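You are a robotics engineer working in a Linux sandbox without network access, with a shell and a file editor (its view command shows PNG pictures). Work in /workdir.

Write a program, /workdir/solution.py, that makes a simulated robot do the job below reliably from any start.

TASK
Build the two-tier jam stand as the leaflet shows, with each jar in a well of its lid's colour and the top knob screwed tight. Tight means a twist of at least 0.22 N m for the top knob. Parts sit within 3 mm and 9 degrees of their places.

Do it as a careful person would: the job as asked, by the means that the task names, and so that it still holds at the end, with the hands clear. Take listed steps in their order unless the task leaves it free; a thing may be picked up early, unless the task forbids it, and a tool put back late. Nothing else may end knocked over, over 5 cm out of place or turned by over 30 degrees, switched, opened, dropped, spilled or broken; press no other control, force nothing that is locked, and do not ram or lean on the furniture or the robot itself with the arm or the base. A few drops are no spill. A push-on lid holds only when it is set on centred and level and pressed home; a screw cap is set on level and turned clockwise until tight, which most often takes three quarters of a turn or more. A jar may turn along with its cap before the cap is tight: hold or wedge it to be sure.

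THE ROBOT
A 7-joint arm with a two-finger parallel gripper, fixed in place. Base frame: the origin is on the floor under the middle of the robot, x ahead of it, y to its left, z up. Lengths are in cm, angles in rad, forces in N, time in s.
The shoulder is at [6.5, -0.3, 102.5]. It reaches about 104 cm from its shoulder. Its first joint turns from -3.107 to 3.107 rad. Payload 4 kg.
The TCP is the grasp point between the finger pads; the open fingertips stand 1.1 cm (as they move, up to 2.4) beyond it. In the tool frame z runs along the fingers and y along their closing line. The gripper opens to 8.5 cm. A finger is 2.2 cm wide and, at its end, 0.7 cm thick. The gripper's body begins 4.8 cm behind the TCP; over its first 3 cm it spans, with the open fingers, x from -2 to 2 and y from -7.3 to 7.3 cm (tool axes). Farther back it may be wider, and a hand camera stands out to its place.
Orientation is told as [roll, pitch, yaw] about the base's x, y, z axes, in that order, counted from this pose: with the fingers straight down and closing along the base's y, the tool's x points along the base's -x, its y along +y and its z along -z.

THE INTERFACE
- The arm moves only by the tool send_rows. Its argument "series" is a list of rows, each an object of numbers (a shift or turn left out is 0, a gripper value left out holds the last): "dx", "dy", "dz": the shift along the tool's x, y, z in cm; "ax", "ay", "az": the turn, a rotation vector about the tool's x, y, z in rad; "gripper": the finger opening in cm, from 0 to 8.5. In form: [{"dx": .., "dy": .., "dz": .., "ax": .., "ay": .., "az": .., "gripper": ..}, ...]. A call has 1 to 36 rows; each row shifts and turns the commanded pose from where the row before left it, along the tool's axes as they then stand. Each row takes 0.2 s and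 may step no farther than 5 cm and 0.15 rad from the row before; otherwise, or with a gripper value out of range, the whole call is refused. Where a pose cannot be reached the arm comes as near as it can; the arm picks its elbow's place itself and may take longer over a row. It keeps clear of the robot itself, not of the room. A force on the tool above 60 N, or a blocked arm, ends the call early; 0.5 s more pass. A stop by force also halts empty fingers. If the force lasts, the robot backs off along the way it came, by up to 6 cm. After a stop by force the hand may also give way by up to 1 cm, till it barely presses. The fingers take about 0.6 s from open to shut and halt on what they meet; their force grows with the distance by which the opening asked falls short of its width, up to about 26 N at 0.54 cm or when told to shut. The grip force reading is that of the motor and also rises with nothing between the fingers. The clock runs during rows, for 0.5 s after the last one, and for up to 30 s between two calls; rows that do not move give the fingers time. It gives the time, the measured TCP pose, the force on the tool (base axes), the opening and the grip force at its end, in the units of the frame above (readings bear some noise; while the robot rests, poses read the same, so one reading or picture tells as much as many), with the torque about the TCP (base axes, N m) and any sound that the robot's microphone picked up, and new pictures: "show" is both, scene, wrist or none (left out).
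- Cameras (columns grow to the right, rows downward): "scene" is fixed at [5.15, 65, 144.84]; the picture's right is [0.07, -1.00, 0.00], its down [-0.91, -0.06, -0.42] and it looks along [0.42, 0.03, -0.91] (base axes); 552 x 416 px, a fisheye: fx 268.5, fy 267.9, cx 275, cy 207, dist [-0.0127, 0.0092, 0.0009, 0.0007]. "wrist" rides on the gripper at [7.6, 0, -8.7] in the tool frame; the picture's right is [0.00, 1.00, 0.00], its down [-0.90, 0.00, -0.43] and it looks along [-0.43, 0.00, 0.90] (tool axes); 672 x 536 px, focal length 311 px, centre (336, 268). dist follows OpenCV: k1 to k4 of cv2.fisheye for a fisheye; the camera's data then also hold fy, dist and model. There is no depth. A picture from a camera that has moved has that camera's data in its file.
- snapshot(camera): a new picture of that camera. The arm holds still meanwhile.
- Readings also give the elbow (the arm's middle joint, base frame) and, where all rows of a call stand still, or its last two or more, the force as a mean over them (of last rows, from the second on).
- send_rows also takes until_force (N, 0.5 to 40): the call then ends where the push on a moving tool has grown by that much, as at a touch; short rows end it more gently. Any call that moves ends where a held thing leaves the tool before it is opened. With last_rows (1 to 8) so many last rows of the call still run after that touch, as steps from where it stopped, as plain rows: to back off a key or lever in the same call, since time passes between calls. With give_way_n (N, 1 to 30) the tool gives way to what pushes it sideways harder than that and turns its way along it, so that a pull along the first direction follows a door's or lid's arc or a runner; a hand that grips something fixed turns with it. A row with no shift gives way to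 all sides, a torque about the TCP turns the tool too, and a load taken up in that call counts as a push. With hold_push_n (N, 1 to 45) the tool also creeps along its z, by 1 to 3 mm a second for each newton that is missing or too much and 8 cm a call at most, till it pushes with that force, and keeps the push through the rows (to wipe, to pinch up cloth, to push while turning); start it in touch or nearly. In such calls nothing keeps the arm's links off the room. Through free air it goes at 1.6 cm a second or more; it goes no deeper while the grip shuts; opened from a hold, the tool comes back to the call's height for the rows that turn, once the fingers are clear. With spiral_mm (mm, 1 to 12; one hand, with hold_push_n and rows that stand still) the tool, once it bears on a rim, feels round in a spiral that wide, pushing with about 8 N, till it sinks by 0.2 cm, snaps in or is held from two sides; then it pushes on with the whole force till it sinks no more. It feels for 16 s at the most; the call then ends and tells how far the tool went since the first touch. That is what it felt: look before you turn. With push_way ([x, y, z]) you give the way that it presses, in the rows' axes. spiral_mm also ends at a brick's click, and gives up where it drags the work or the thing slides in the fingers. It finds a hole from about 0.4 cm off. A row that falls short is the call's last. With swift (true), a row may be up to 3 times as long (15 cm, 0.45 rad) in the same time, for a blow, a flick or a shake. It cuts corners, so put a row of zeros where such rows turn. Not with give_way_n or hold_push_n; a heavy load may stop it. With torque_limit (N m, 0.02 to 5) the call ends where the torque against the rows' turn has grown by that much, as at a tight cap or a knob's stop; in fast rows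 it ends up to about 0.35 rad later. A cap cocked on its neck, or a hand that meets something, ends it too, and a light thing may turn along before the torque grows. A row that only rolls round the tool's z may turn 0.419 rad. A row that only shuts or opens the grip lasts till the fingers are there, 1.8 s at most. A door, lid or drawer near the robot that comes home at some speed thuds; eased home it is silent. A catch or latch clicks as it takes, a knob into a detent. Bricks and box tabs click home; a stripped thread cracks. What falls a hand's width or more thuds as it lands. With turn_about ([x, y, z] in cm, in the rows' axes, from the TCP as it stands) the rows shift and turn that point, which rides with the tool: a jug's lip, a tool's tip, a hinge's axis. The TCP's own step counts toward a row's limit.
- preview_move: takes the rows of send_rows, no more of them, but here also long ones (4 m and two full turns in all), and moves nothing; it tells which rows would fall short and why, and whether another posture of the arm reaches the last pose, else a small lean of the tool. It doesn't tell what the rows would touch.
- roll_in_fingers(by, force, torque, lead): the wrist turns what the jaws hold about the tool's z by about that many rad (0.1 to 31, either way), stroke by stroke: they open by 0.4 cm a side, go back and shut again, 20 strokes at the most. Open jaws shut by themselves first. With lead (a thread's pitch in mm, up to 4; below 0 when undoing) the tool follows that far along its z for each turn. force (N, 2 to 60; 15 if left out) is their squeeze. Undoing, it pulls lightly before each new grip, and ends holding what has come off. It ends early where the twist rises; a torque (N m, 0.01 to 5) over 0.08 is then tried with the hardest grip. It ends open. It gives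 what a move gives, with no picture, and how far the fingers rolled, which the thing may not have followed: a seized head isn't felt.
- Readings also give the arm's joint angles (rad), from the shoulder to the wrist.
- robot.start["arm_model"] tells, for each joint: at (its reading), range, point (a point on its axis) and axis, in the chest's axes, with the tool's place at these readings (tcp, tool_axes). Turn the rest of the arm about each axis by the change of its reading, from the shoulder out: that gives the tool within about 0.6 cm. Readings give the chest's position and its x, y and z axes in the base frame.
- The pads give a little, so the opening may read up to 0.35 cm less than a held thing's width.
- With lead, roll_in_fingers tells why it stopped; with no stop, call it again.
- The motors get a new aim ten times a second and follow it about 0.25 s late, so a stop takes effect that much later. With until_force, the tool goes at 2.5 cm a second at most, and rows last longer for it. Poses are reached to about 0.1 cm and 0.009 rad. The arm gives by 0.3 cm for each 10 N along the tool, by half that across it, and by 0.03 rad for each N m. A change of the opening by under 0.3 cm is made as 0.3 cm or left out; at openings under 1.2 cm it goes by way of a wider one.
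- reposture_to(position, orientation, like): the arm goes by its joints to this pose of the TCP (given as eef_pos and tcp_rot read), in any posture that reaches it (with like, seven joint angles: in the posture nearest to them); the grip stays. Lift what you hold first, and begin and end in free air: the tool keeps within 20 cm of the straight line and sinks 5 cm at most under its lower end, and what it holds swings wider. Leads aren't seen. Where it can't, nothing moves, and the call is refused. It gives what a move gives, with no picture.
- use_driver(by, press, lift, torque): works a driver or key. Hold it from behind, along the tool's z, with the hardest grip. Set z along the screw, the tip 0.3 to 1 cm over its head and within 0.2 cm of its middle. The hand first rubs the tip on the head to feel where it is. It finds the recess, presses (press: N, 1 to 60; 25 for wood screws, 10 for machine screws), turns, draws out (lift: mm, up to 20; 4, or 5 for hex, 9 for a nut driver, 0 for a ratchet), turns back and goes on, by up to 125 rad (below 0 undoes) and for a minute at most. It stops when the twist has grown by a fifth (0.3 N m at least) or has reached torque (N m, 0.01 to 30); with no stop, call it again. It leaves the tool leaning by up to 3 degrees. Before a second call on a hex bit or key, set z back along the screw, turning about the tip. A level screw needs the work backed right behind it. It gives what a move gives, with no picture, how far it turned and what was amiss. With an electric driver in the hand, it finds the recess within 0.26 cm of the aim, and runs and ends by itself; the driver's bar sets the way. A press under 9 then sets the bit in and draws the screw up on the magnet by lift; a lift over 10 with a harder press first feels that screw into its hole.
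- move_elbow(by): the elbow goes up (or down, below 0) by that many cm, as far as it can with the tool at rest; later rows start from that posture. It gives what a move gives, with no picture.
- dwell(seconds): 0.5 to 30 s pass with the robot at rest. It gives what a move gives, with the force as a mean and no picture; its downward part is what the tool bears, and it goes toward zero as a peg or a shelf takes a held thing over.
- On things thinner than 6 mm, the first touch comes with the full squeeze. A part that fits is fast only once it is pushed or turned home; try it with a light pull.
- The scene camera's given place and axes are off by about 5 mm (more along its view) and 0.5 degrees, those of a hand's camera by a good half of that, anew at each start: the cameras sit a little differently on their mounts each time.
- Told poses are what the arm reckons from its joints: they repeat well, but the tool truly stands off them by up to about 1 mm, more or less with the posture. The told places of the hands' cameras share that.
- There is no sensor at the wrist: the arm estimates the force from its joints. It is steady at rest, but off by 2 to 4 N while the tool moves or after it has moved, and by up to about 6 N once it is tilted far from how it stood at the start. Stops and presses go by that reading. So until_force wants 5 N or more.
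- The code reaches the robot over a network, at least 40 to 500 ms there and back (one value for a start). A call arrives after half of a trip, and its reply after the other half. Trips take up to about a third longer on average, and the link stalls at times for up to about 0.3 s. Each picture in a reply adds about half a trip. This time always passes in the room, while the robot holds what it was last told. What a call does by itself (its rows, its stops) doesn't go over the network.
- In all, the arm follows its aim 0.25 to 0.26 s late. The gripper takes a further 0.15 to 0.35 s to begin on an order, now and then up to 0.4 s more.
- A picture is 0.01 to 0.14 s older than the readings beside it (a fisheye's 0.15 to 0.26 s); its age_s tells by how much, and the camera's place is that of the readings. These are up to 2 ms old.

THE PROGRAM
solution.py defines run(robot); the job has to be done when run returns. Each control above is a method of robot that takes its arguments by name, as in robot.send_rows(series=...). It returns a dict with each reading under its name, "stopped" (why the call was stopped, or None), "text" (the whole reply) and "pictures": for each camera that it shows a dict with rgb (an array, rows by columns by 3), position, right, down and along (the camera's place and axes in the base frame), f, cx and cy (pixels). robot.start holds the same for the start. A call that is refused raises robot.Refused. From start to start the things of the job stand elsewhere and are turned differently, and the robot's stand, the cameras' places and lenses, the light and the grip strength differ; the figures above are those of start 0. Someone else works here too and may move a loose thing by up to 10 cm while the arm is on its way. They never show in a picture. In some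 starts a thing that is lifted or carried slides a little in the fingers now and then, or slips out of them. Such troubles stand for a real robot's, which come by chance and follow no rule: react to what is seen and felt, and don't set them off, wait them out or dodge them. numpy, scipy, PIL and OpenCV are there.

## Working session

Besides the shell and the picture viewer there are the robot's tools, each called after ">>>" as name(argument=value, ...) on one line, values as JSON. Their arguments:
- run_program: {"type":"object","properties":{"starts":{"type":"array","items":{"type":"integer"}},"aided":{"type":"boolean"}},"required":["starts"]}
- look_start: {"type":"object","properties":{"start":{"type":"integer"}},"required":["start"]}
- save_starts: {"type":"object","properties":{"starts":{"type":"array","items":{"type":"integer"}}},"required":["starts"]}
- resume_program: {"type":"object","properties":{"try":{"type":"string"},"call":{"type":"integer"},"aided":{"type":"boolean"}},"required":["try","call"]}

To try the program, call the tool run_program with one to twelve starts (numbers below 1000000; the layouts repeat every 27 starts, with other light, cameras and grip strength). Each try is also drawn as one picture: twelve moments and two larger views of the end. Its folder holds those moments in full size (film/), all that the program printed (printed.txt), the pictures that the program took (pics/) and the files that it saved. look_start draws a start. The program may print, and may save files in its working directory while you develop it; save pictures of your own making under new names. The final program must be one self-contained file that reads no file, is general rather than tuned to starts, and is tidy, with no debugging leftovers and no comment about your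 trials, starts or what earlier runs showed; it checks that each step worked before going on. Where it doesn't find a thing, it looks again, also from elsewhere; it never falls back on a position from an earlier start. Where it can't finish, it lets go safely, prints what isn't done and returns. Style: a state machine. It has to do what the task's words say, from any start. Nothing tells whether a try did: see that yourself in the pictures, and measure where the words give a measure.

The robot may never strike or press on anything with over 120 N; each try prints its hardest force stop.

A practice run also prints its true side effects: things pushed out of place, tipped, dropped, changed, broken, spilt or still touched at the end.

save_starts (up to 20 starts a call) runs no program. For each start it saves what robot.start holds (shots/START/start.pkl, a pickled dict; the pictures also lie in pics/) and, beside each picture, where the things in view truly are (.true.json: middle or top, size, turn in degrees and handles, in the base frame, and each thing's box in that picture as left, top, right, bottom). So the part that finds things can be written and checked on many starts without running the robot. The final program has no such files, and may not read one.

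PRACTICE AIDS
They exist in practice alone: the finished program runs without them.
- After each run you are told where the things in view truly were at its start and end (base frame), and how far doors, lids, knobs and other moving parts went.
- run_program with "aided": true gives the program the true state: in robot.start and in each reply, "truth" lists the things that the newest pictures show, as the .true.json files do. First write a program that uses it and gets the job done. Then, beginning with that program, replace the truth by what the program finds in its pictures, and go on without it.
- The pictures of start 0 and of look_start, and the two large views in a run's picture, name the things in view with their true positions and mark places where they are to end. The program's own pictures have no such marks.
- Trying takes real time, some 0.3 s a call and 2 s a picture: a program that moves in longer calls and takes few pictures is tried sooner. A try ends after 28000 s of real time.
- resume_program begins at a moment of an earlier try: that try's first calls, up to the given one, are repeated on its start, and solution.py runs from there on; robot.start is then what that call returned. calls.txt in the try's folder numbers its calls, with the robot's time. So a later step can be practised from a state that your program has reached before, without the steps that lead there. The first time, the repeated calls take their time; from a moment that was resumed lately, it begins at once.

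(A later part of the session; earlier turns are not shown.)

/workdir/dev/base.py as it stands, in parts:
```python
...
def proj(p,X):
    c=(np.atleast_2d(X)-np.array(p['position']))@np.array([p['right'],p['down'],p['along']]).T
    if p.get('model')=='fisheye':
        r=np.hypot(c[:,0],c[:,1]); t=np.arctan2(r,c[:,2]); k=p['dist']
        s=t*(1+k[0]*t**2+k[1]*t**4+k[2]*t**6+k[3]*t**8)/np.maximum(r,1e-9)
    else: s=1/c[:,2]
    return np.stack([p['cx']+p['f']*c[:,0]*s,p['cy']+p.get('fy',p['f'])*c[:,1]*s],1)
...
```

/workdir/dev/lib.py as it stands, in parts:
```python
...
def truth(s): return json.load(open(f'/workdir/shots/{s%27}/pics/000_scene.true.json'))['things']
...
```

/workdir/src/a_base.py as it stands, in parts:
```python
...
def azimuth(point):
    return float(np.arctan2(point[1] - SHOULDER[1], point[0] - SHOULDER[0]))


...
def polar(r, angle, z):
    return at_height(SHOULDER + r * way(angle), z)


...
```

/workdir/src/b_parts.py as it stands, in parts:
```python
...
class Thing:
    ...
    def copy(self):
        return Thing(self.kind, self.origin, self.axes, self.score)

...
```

>>> run_program(starts=[1,4,11,12,16,20,21,25], aided=true)

```text
start 1: the program ran to its end; ended at 26 s after 15 calls; force stops 0; side effects: none; picture: runs/013_start1/film.png
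truly, at the start (base frame, cm): jam stand foot middle [54.9, 22.3, 84.3], turned -54.0 degrees; large tier middle [35.1, 53.7, 75.4], turned 45.0 degrees; small tier middle [73.7, 14.6, 75.4], turned -44.0 degrees; strawberry jam jar middle [64.2, -22.9, 76.1], turned 88.0 degrees; marmalade jar middle [85.9, 5.5, 76.1], turned 40.0 degrees; strawberry jam jar middle [42.6, 12.6, 76.1], turned -80.0 degrees; marmalade jar middle [58.1, -12.2, 76.1], turned 130.0 degrees; strawberry jam jar middle [36.1, 22.9, 76.1], turned 140.0 degrees; marmalade jar middle [60.7, -2.4, 76.1], turned -145.0 degrees; strawberry jam jar middle [84.5, -9.4, 76.1], turned 9.0 degrees; marmalade jar middle [61.3, 7.1, 76.1], turned -132.0 degrees; grape jelly jar middle [55.3, 2.8, 76.1], turned -149.0 degrees; grape jelly jar middle [69.6, -12.7, 76.1], turned 43.0 degrees; grape jelly jar middle [40.0, 31.9, 76.1], turned -127.0 degrees; grape jelly jar middle [51.1, 38.5, 76.1], turned -67.0 degrees; short black sleeve middle [30.0, 19.2, 75.0], turned -62.0 degrees
truly, at the end (base frame, cm): jam stand foot middle [54.9, 22.3, 84.3], turned -54.0 degrees; large tier middle [35.1, 53.7, 75.4], turned 45.0 degrees; small tier middle [73.7, 14.6, 75.4], turned -44.0 degrees; strawberry jam jar middle [64.2, -22.9, 76.1], turned 88.0 degrees; marmalade jar middle [85.9, 5.5, 76.1], turned 40.0 degrees; strawberry jam jar middle [42.6, 12.6, 76.1], turned -80.0 degrees; marmalade jar middle [58.1, -12.2, 76.1], turned 130.0 degrees; strawberry jam jar middle [36.1, 22.9, 76.1], turned 140.0 degrees; marmalade jar middle [60.7, -2.4, 76.1], turned -145.0 degrees; strawberry jam jar middle [84.5, -9.4, 76.1], turned 9.0 degrees; marmalade jar middle [61.3, 7.1, 76.1], turned -132.0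 degrees; grape jelly jar middle [55.3, 2.8, 76.1], turned -149.0 degrees; grape jelly jar middle [69.6, -12.7, 76.1], turned 43.0 degrees; grape jelly jar middle [40.0, 31.9, 76.1], turned -127.0 degrees; grape jelly jar middle [51.1, 38.5, 76.1], turned -67.0 degrees; long brass sleeve middle [3.6, 50.3, 76.6], turned -24.0 degrees

start 4: the program ran to its end; ended at 27 s after 15 calls; force stops 0; side effects: none; picture: runs/013_start4/film.png
truly, at the start (base frame, cm): jam stand foot middle [46.1, 53.1, 84.3], turned -130.0 degrees; large tier middle [22.9, 68.2, 75.4], turned -57.0 degrees; small tier middle [64.0, 35.4, 75.4], turned -39.0 degrees; strawberry jam jar middle [59.5, 1.2, 76.1], turned -7.0 degrees; marmalade jar middle [70.8, 18.1, 76.1], turned 174.0 degrees; strawberry jam jar middle [39.1, 42.5, 76.1], turned -47.0 degrees; marmalade jar middle [49.2, 26.8, 76.1], turned 65.0 degrees; strawberry jam jar middle [52.6, 42.6, 76.1], turned 49.0 degrees; marmalade jar middle [41.2, 20.6, 76.1], turned -115.0 degrees; strawberry jam jar middle [54.9, 20.0, 76.1], turned -13.0 degrees; marmalade jar middle [80.2, 18.3, 76.1], turned -130.0 degrees; grape jelly jar middle [34.3, 37.4, 76.1], turned -57.0 degrees; grape jelly jar middle [57.9, 9.4, 76.1], turned -47.0 degrees; grape jelly jar middle [42.1, 30.0, 76.1], turned 164.0 degrees; grape jelly jar middle [74.7, 26.1, 76.1], turned -98.0 degrees; short black sleeve middle [11.1, 53.7, 75.0], turned 3.0 degrees
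truly, at the end (base frame, cm): jam stand foot middle [46.1, 53.1, 84.3], turned -130.0 degrees; large tier middle [22.9, 68.2, 75.4], turned -57.0 degrees; small tier middle [64.0, 35.4, 75.4], turned -39.0 degrees; strawberry jam jar middle [59.5, 1.2, 76.1], turned -7.0 degrees; marmalade jar middle [70.8, 18.1, 76.1], turned 174.0 degrees; strawberry jam jar middle [39.1, 42.5, 76.1], turned -47.0 degrees; marmalade jar middle [49.2, 26.8, 76.1], turned 65.0 degrees; strawberry jam jar middle [52.6, 42.6, 76.1], turned 49.0 degrees; marmalade jar middle [41.2, 20.6, 76.1], turned -115.0 degrees; strawberry jam jar middle [54.9, 20.0, 76.1], turned -13.0 degrees; marmalade jar middle [80.2, 18.3, 76.1], turned -130.0 degrees; grape jelly jar middle [34.3, 37.4, 76.1], turned -57.0 degrees; grape jelly jar middle [57.9, 9.4, 76.1], turned -47.0 degrees; grape jelly jar middle [42.1, 30.0, 76.1], turned 164.0 degrees; grape jelly jar middle [74.7, 26.1, 76.1], turned -98.0 degrees; short black sleeve middle [11.1, 53.7, 75.0], turned 3.0 degrees

start 11: the program crashed; ended at 24 s after 14 calls; force stops 0; side effects: none; picture: runs/013_start11/film.png
truly, at the start (base frame, cm): jam stand foot middle [51.2, 56.3, 84.3], turned 62.0 degrees; large tier middle [25.8, 72.2, 75.4], turned -50.0 degrees; small tier middle [73.9, 48.7, 75.4], turned -64.0 degrees; strawberry jam jar middle [64.5, 13.1, 76.1], turned 104.0 degrees; marmalade jar middle [70.7, 31.1, 76.1], turned -48.0 degrees; strawberry jam jar middle [23.9, 50.6, 76.1], turned -123.0 degrees; marmalade jar middle [70.7, 7.3, 76.1], turned 9.0 degrees; strawberry jam jar middle [57.0, 33.3, 76.1], turned 133.0 degrees; marmalade jar middle [63.6, 25.4, 76.1], turned -175.0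 degrees; strawberry jam jar middle [53.5, 19.7, 76.1], turned 175.0 degrees; marmalade jar middle [39.9, 33.3, 76.1], turned 136.0 degrees; grape jelly jar middle [32.3, 40.4, 76.1], turned -140.0 degrees; grape jelly jar middle [54.8, 41.9, 76.1], turned 139.0 degrees; grape jelly jar middle [46.8, 29.4, 76.1], turned 169.0 degrees; grape jelly jar middle [82.0, 33.9, 76.1], turned -78.0 degrees; short black sleeve middle [32.3, 51.4, 75.0], turned 154.0 degrees
truly, at the end (base frame, cm): jam stand foot middle [51.2, 56.3, 84.3], turned 62.0 degrees; large tier middle [25.8, 72.2, 75.4], turned -50.0 degrees; small tier middle [73.9, 48.7, 75.4], turned -64.0 degrees; strawberry jam jar middle [64.5, 13.1, 76.1], turned 104.0 degrees; marmalade jar middle [70.7, 31.1, 76.1], turned -48.0 degrees; strawberry jam jar middle [23.9, 50.6, 76.1], turned -123.0 degrees; marmalade jar middle [70.7, 7.3, 76.1], turned 9.0 degrees; strawberry jam jar middle [57.0, 33.3, 76.1], turned 133.0 degrees; marmalade jar middle [63.6, 25.4, 76.1], turned -175.0 degrees; strawberry jam jar middle [53.5, 19.7, 76.1], turned 175.0 degrees; marmalade jar middle [39.9, 33.3, 76.1], turned 136.0 degrees; grape jelly jar middle [32.3, 40.4, 76.1], turned -140.0 degrees; grape jelly jar middle [54.8, 41.9, 76.1], turned 139.0 degrees; grape jelly jar middle [46.8, 29.4, 76.1], turned 169.0 degrees; grape jelly jar middle [82.0, 33.9, 76.1], turned -78.0 degrees; short black sleeve middle [32.3, 51.4, 75.0], turned 154.0 degrees
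Traceback (most recent call last):
  File "solution.py", line 94, in run
    a.last=robot.reposture_to(position=[float(v) for v in P[0]],orientation=rpy_of(P[1]),like=[float(h),-.1,0,2,0,.6,0])
           ~~~~~~~~~~~~~~~~~~^^^^^^^^^^^^^^^^^^^^^^^^^^^^^^^^^^^^^^^^^^^^^^^^^^^^^^^^^^^^^^^^^^^^^^^^^^^^^^^^^^^^^^^^^^^
Refused: it found no way there; nothing moved

start 12: the program ran to its end; ended at 26 s after 15 calls; force stops 0; side effects: none; picture: runs/013_start12/film.png
truly, at the start (base frame, cm): jam stand foot middle [64.8, 27.6, 84.3], turned -96.0 degrees; large tier middle [62.2, 55.5, 75.4], turned -94.0 degrees; small tier middle [62.4, -1.2, 75.4], turned -83.0 degrees; strawberry jam jar middle [35.5, -14.5, 76.1], turned 134.0 degrees; marmalade jar middle [69.9, -20.4, 76.1], turned -62.0 degrees; strawberry jam jar middle [50.7, 33.7, 76.1], turned -5.0 degrees; marmalade jar middle [50.0, 17.3, 76.1], turned -178.0 degrees; strawberry jam jar middle [66.5, 13.0, 76.1], turned -8.0 degrees; marmalade jar middle [59.4, -16.9, 76.1], turned -111.0 degrees; strawberry jam jar middle [45.2, -30.7, 76.1], turned -141.0 degrees; marmalade jar middle [38.1, 16.6, 76.1], turned 112.0 degrees; grape jelly jar middle [36.5, 7.8, 76.1], turned 161.0 degrees; grape jelly jar middle [49.8, 7.4, 76.1], turned 77.0 degrees; grape jelly jar middle [50.8, -0.9, 76.1], turned -91.0 degrees; grape jelly jar middle [44.9, -7.2, 76.1], turned -106.0 degrees; short black sleeve middle [46.3, 66.3, 75.0], turned -94.0 degrees
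truly, at the end (base frame, cm): jam stand foot middle [64.8, 27.6, 84.3], turned -96.0 degrees; large tier middle [62.2, 55.5, 75.4], turned -94.0 degrees; small tier middle [62.4, -1.2, 75.4], turned -83.0 degrees; strawberry jam jar middle [35.5, -14.5, 76.1], turned 134.0 degrees; marmalade jar middle [69.9, -20.4, 76.1], turned -62.0 degrees; strawberry jam jar middle [50.7, 33.7, 76.1], turned -5.0 degrees; marmalade jar middle [50.0, 17.3, 76.1], turned -178.0 degrees; strawberry jam jar middle [66.5, 13.0, 76.1], turned -8.0 degrees; marmalade jar middle [59.4, -16.9, 76.1], turned -111.0 degrees; strawberry jam jar middle [45.2, -30.7, 76.1], turned -141.0 degrees; marmalade jar middle [38.1, 16.6, 76.1], turned 112.0 degrees; grape jelly jar middle [36.5, 7.8, 76.1], turned 161.0 degrees; grape jelly jar middle [49.8, 7.4, 76.1], turned 77.0 degrees; grape jelly jar middle [50.8, -0.9, 76.1], turned -91.0 degrees; grape jelly jar middle [44.9, -7.2, 76.1], turned -106.0 degrees; short black sleeve middle [46.3, 66.3, 75.0], turned -94.0 degrees

start 16: the program crashed; ended at 24 s after 14 calls; force stops 0; side effects: none; picture: runs/013_start16/film.png
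truly, at the start (base frame, cm): jam stand foot middle [35.1, 45.9, 84.3], turned -39.0 degrees; large tier middle [12.5, 68.3, 75.4], turned 130.0 degrees; small tier middle [52.7, 40.2, 75.4], turned 50.0 degrees; strawberry jam jar middle [59.3, 12.7, 76.1], turned -49.0 degrees; marmalade jar middle [59.4, 25.8, 76.1], turned -45.0 degrees; strawberry jam jar middle [43.0, 30.5, 76.1], turned 139.0 degrees; marmalade jar middle [37.6, 22.1, 76.1], turned 118.0 degrees; strawberry jam jar middle [44.1, 57.3, 76.1], turned -1.0 degrees; marmalade jar middle [19.2, 38.5, 76.1], turned -42.0 degrees; strawberry jam jar middle [48.6, 14.9, 76.1], turned 56.0 degrees; marmalade jar middle [74.4, 26.6, 76.1], turned -121.0 degrees; grape jelly jar middle [28.2, 35.0, 76.1], turned -110.0 degrees; grape jelly jar middle [59.5, 3.8, 76.1], turned -23.0 degrees; grape jelly jar middle [70.6, 47.2, 76.1], turned 170.0 degrees; grape jelly jar middle [68.2, 11.4, 76.1], turned 122.0 degrees; short black sleeve middle [4.4, 53.1, 75.0], turned 95.0 degrees
truly, at the end (base frame, cm): jam stand foot middle [35.1, 45.9, 84.3], turned -39.0 degrees; large tier middle [12.5, 68.3, 75.4], turned 130.0 degrees; small tier middle [52.7, 40.2, 75.4], turned 50.0 degrees; strawberry jam jar middle [59.3, 12.7, 76.1], turned -49.0 degrees; marmalade jar middle [59.4, 25.8, 76.1], turned -45.0 degrees; strawberry jam jar middle [43.0, 30.5, 76.1], turned 139.0 degrees; marmalade jar middle [37.6, 22.1, 76.1], turned 118.0 degrees; strawberry jam jar middle [44.1, 57.3, 76.1], turned -1.0 degrees; marmalade jar middle [19.2, 38.5, 76.1], turned -42.0 degrees; strawberry jam jar middle [48.6, 14.9, 76.1], turned 56.0 degrees; marmalade jar middle [74.4, 26.6, 76.1], turned -121.0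 degrees; grape jelly jar middle [28.2, 35.0, 76.1], turned -110.0 degrees; grape jelly jar middle [59.5, 3.8, 76.1], turned -23.0 degrees; grape jelly jar middle [70.6, 47.2, 76.1], turned 170.0 degrees; grape jelly jar middle [68.2, 11.4, 76.1], turned 122.0 degrees; short black sleeve middle [4.4, 53.1, 75.0], turned 95.0 degrees
Traceback (most recent call last):
  File "solution.py", line 94, in run
    a.last=robot.reposture_to(position=[float(v) for v in P[0]],orientation=rpy_of(P[1]),like=[float(h),-.1,0,2,0,.6,0])
           ~~~~~~~~~~~~~~~~~~^^^^^^^^^^^^^^^^^^^^^^^^^^^^^^^^^^^^^^^^^^^^^^^^^^^^^^^^^^^^^^^^^^^^^^^^^^^^^^^^^^^^^^^^^^^
Refused: it found no way there; nothing moved

start 20: the program ran to its end; ended at 26 s after 15 calls; force stops 0; side effects: none; picture: runs/013_start20/film.png
truly, at the start (base frame, cm): jam stand foot middle [43.7, 38.3, 84.3], turned -46.0 degrees; large tier middle [22.4, 57.0, 75.4], turned -51.0 degrees; small tier middle [63.9, 30.3, 75.4], turned -47.0 degrees; strawberry jam jar middle [64.1, -7.4, 76.1], turned 150.0 degrees; marmalade jar middle [73.2, 19.9, 76.1], turned 152.0 degrees; strawberry jam jar middle [40.6, 22.7, 76.1], turned 150.0 degrees; marmalade jar middle [46.9, 15.8, 76.1], turned -14.0 degrees; strawberry jam jar middle [54.3, 44.5, 76.1], turned -3.0 degrees; marmalade jar middle [54.9, 1.0, 76.1], turned -126.0 degrees; strawberry jam jar middle [51.3, 22.6, 76.1], turned 54.0 degrees; marmalade jar middle [68.3, 6.3, 76.1], turned -157.0 degrees; grape jelly jar middle [32.7, 24.1, 76.1], turned -44.0 degrees; grape jelly jar middle [77.1, 7.9, 76.1], turned 22.0 degrees; grape jelly jar middle [46.0, 58.3, 76.1], turned 59.0 degrees; grape jelly jar middle [60.2,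 9.2, 76.1], turned -90.0 degrees; long brass sleeve middle [38.9, 49.2, 76.6], turned 10.0 degrees
truly, at the end (base frame, cm): jam stand foot middle [43.7, 38.3, 84.3], turned -46.0 degrees; large tier middle [22.4, 57.0, 75.4], turned -51.0 degrees; small tier middle [63.9, 30.3, 75.4], turned -47.0 degrees; strawberry jam jar middle [64.1, -7.4, 76.1], turned 150.0 degrees; marmalade jar middle [73.2, 19.9, 76.1], turned 152.0 degrees; strawberry jam jar middle [40.6, 22.7, 76.1], turned 150.0 degrees; marmalade jar middle [46.9, 15.8, 76.1], turned -14.0 degrees; strawberry jam jar middle [54.3, 44.5, 76.1], turned -3.0 degrees; marmalade jar middle [54.9, 1.0, 76.1], turned -126.0 degrees; strawberry jam jar middle [51.3, 22.6, 76.1], turned 54.0 degrees; marmalade jar middle [68.3, 6.3, 76.1], turned -157.0 degrees; grape jelly jar middle [32.7, 24.1, 76.1], turned -44.0 degrees; grape jelly jar middle [77.1, 7.9, 76.1], turned 22.0 degrees; grape jelly jar middle [46.0, 58.3, 76.1], turned 59.0 degrees; grape jelly jar middle [60.2, 9.2, 76.1], turned -90.0 degrees; short black sleeve middle [0.7, 55.1, 75.0], turned 89.0 degrees

start 21: the program ran to its end; ended at 27 s after 15 calls; force stops 0; side effects: none; picture: runs/013_start21/film.png
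truly, at the start (base frame, cm): jam stand foot middle [46.9, 46.5, 84.3], turned -6.0 degrees; large tier middle [27.1, 63.0, 75.4], turned 30.0 degrees; small tier middle [75.0, 24.2, 75.4], turned -144.0 degrees; strawberry jam jar middle [72.0, 1.6, 76.1], turned 66.0 degrees; marmalade jar middle [69.6, 38.4, 76.1], turned -57.0 degrees; strawberry jam jar middle [40.2, 21.0, 76.1], turned -44.0 degrees; marmalade jar middle [43.8, 14.7, 76.1], turned -38.0 degrees; strawberry jam jar middle [56.7, 18.1, 76.1], turned -24.0 degrees; marmalade jar middle [30.5, 38.6, 76.1], turned -21.0 degrees; strawberry jam jar middle [60.1, 38.1, 76.1], turned 5.0 degrees; marmalade jar middle [45.9, 7.1, 76.1], turned 47.0 degrees; grape jelly jar middle [35.1, 32.6, 76.1], turned -68.0 degrees; grape jelly jar middle [61.5, -7.7, 76.1], turned 14.0 degrees; grape jelly jar middle [52.3, 11.0, 76.1], turned 19.0 degrees; grape jelly jar middle [61.6, 3.4, 76.1], turned -106.0 degrees; short black sleeve middle [9.9, 72.9, 75.0], turned -91.0 degrees
truly, at the end (base frame, cm): jam stand foot middle [46.9, 46.5, 84.3], turned -6.0 degrees; large tier middle [27.1, 63.0, 75.4], turned 30.0 degrees; small tier middle [75.0, 24.2, 75.4], turned -144.0 degrees; strawberry jam jar middle [72.0, 1.6, 76.1], turned 66.0 degrees; marmalade jar middle [69.6, 38.4, 76.1], turned -57.0 degrees; strawberry jam jar middle [40.2, 21.0, 76.1], turned -44.0 degrees; marmalade jar middle [43.8, 14.7, 76.1], turned -38.0 degrees; strawberry jam jar middle [56.7, 18.1, 76.1], turned -24.0 degrees; marmalade jar middle [30.5, 38.6, 76.1], turned -21.0 degrees; strawberry jam jar middle [60.1, 38.1, 76.1], turned 5.0 degrees; marmalade jar middle [45.9, 7.1, 76.1], turned 47.0 degrees; grape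 jelly jar middle [35.1, 32.6, 76.1], turned -68.0 degrees; grape jelly jar middle [61.5, -7.7, 76.1], turned 14.0 degrees; grape jelly jar middle [52.3, 11.0, 76.1], turned 19.0 degrees; grape jelly jar middle [61.6, 3.4, 76.1], turned -106.0 degrees; short black sleeve middle [9.9, 72.9, 75.0], turned -91.0 degrees

start 25: the program ran to its end; ended at 27 s after 15 calls; force stops 0; side effects: none; picture: runs/013_start25/film.png
truly, at the start (base frame, cm): jam stand foot middle [29.9, 39.4, 84.3], turned -153.0 degrees; large tier middle [14.6, 65.9, 75.4], turned 47.0 degrees; small tier middle [58.1, 34.3, 75.4], turned -43.0 degrees; strawberry jam jar middle [58.3, 0.5, 76.1], turned -59.0 degrees; marmalade jar middle [75.6, 17.2, 76.1], turned 139.0 degrees; strawberry jam jar middle [37.2, 52.4, 76.1], turned 163.0 degrees; marmalade jar middle [29.6, 16.2, 76.1], turned -172.0 degrees; strawberry jam jar middle [51.0, 45.4, 76.1], turned -113.0 degrees; marmalade jar middle [67.4, 11.4, 76.1], turned -76.0 degrees; strawberry jam jar middle [41.0, 19.8, 76.1], turned 70.0 degrees; marmalade jar middle [68.4, 23.4, 76.1], turned 176.0 degrees; grape jelly jar middle [38.4, 13.0, 76.1], turned -8.0 degrees; grape jelly jar middle [58.1, 17.4, 76.1], turned 135.0 degrees; grape jelly jar middle [47.7, 52.9, 76.1], turned 13.0 degrees; grape jelly jar middle [49.7, 13.5, 76.1], turned -92.0 degrees; short black sleeve middle [11.0, 42.3, 75.0], turned 34.0 degrees
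truly, at the end (base frame, cm): jam stand foot middle [29.9, 39.4, 84.3], turned -153.0 degrees; large tier middle [14.6, 65.9, 75.4], turned 47.0 degrees; small tier middle [58.1, 34.3, 75.4], turned -43.0 degrees; strawberry jam jar middle [58.3, 0.5, 76.1], turned -59.0 degrees; marmalade jar middle [75.6, 17.2, 76.1], turned 139.0 degrees; strawberry jam jar middle [37.2, 52.4, 76.1], turned 163.0 degrees; marmalade jar middle [29.6, 16.2, 76.1], turned -172.0 degrees; strawberry jam jar middle [51.0, 45.4, 76.1], turned -113.0 degrees; marmalade jar middle [67.4, 11.4, 76.1], turned -76.0 degrees; strawberry jam jar middle [41.0, 19.8, 76.1], turned 70.0 degrees; marmalade jar middle [68.4, 23.4, 76.1], turned 176.0 degrees; grape jelly jar middle [38.4, 13.0, 76.1], turned -8.0 degrees; grape jelly jar middle [58.1, 17.4, 76.1], turned 135.0 degrees; grape jelly jar middle [47.7, 52.9, 76.1], turned 13.0 degrees; grape jelly jar middle [49.7, 13.5, 76.1], turned -92.0 degrees; short black sleeve middle [11.0, 42.3, 75.0], turned 34.0 degrees
```

```bash
cd /workdir && python3 - <<'E'
exec(open('dev/lib.py').read())
for s in (1,4,11,12,16,20,21,25):
    T=truth(s); a=np.mean([azimuth(t['centre']) for t in T])+1.2; st=pickle.load(open(f'shots/{s}/start.pkl','rb'))
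    print(s,round(np.degrees(a)),polar(44,a,108).round(0),st['pictures']['scene']['position'])
f=sorted(glob.glob('runs/013_start11/pics/*wrist.png'))[-1]; g=sorted(glob.glob('runs/013_start11/film/*'))[-1]; print(f,g)
a=cv2.imread(f); b=cv2.imread(g); b=cv2.resize(b,(int(b.shape[1]*536/b.shape[0]),536)); cv2.imwrite('pics/a.png',(np.hstack([a,b])/255)**.6*255)
E
```

```text
1 84 [ 11.  44. 108.] [  5.19  50.   128.91]
4 105 [ -5.  43. 108.] [  5.15  49.97 128.89]
11 108 [ -7.  42. 108.] [  4.94  64.83 144.9 ]
12 77 [ 16.  43. 108.] [ 39.91  49.87 128.9 ]
16 110 [ -9.  41. 108.] [ 39.98  64.77 144.94]
20 97 [  0.  44. 108.] [  5.29 -49.96 129.  ]
21 99 [ -1.  43. 108.] [ 21.97  64.81 128.91]
25 105 [ -5.  42. 108.] [  5.27  64.83 129.04]
runs/013_start11/pics/016_wrist.png runs/013_start11/film/11_24s.png[ WARN:0@0.350] global loadsave.cpp:1063 imwrite_ Unsupported depth image for selected encoder is fallbacked to CV_8U.
```

View /workdir/pics/a.png

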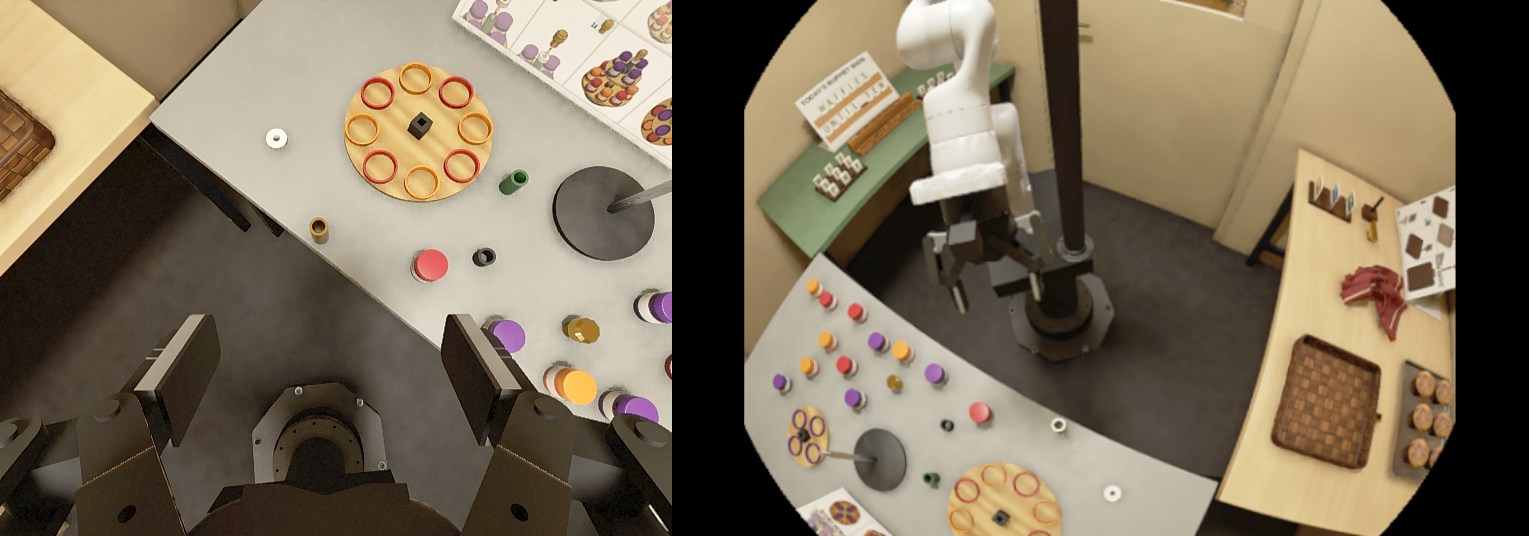

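```bash
cd /workdir && python3 - <<'E'
import sys; sys.path.insert(0,'dev')
from base import *
ims=[]
for s in range(27):
    p=pickle.load(open(f'shots/{s}/start.pkl','rb'))['pictures']['scene']
    u=proj(p,[[-8,12,110]])[0]
    if 20<u[0]<530 and 0<u[1]<400 and len(ims)<9:
        print(s,p['position'],u.round())
        im=((p['rgb'][:,:,::-1]/255)**.55*255).astype(np.uint8).copy(); cv2.putText(im,str(s),(10,30),0,1,(0,255,255),2)
        for xy,c in (((-8,12),(0,255,0)),((6,0),(0,0,255))):
            for q in proj(p,[[*xy,z] for z in range(80,150,10)]): cv2.circle(im,(int(q[0]),int(q[1])),2,c,-1)
        ims.append(im)
while len(ims)<9: ims.append(0*ims[0])
cv2.imwrite('pics/a.png',np.vstack([np.hstack(ims[i:i+3]) for i in (0,3,6)]))
E
```

```text
2 [ 39.85 -64.82 144.94] [313.  79.]
7 [ 39.85  64.79 128.97] [312.  79.]
8 [ 21.94  49.88 144.88] [315.  58.]
10 [ 40.    64.72 144.99] [450. 187.]
11 [  4.94  64.83 144.9 ] [255.  86.]
12 [ 39.91  49.87 128.9 ] [376.   6.]
13 [ 39.99  49.79 144.92] [468. 165.]
16 [ 39.98  64.77 144.94] [435. 142.]
18 [  5.18  64.87 144.94] [515. 236.]
```

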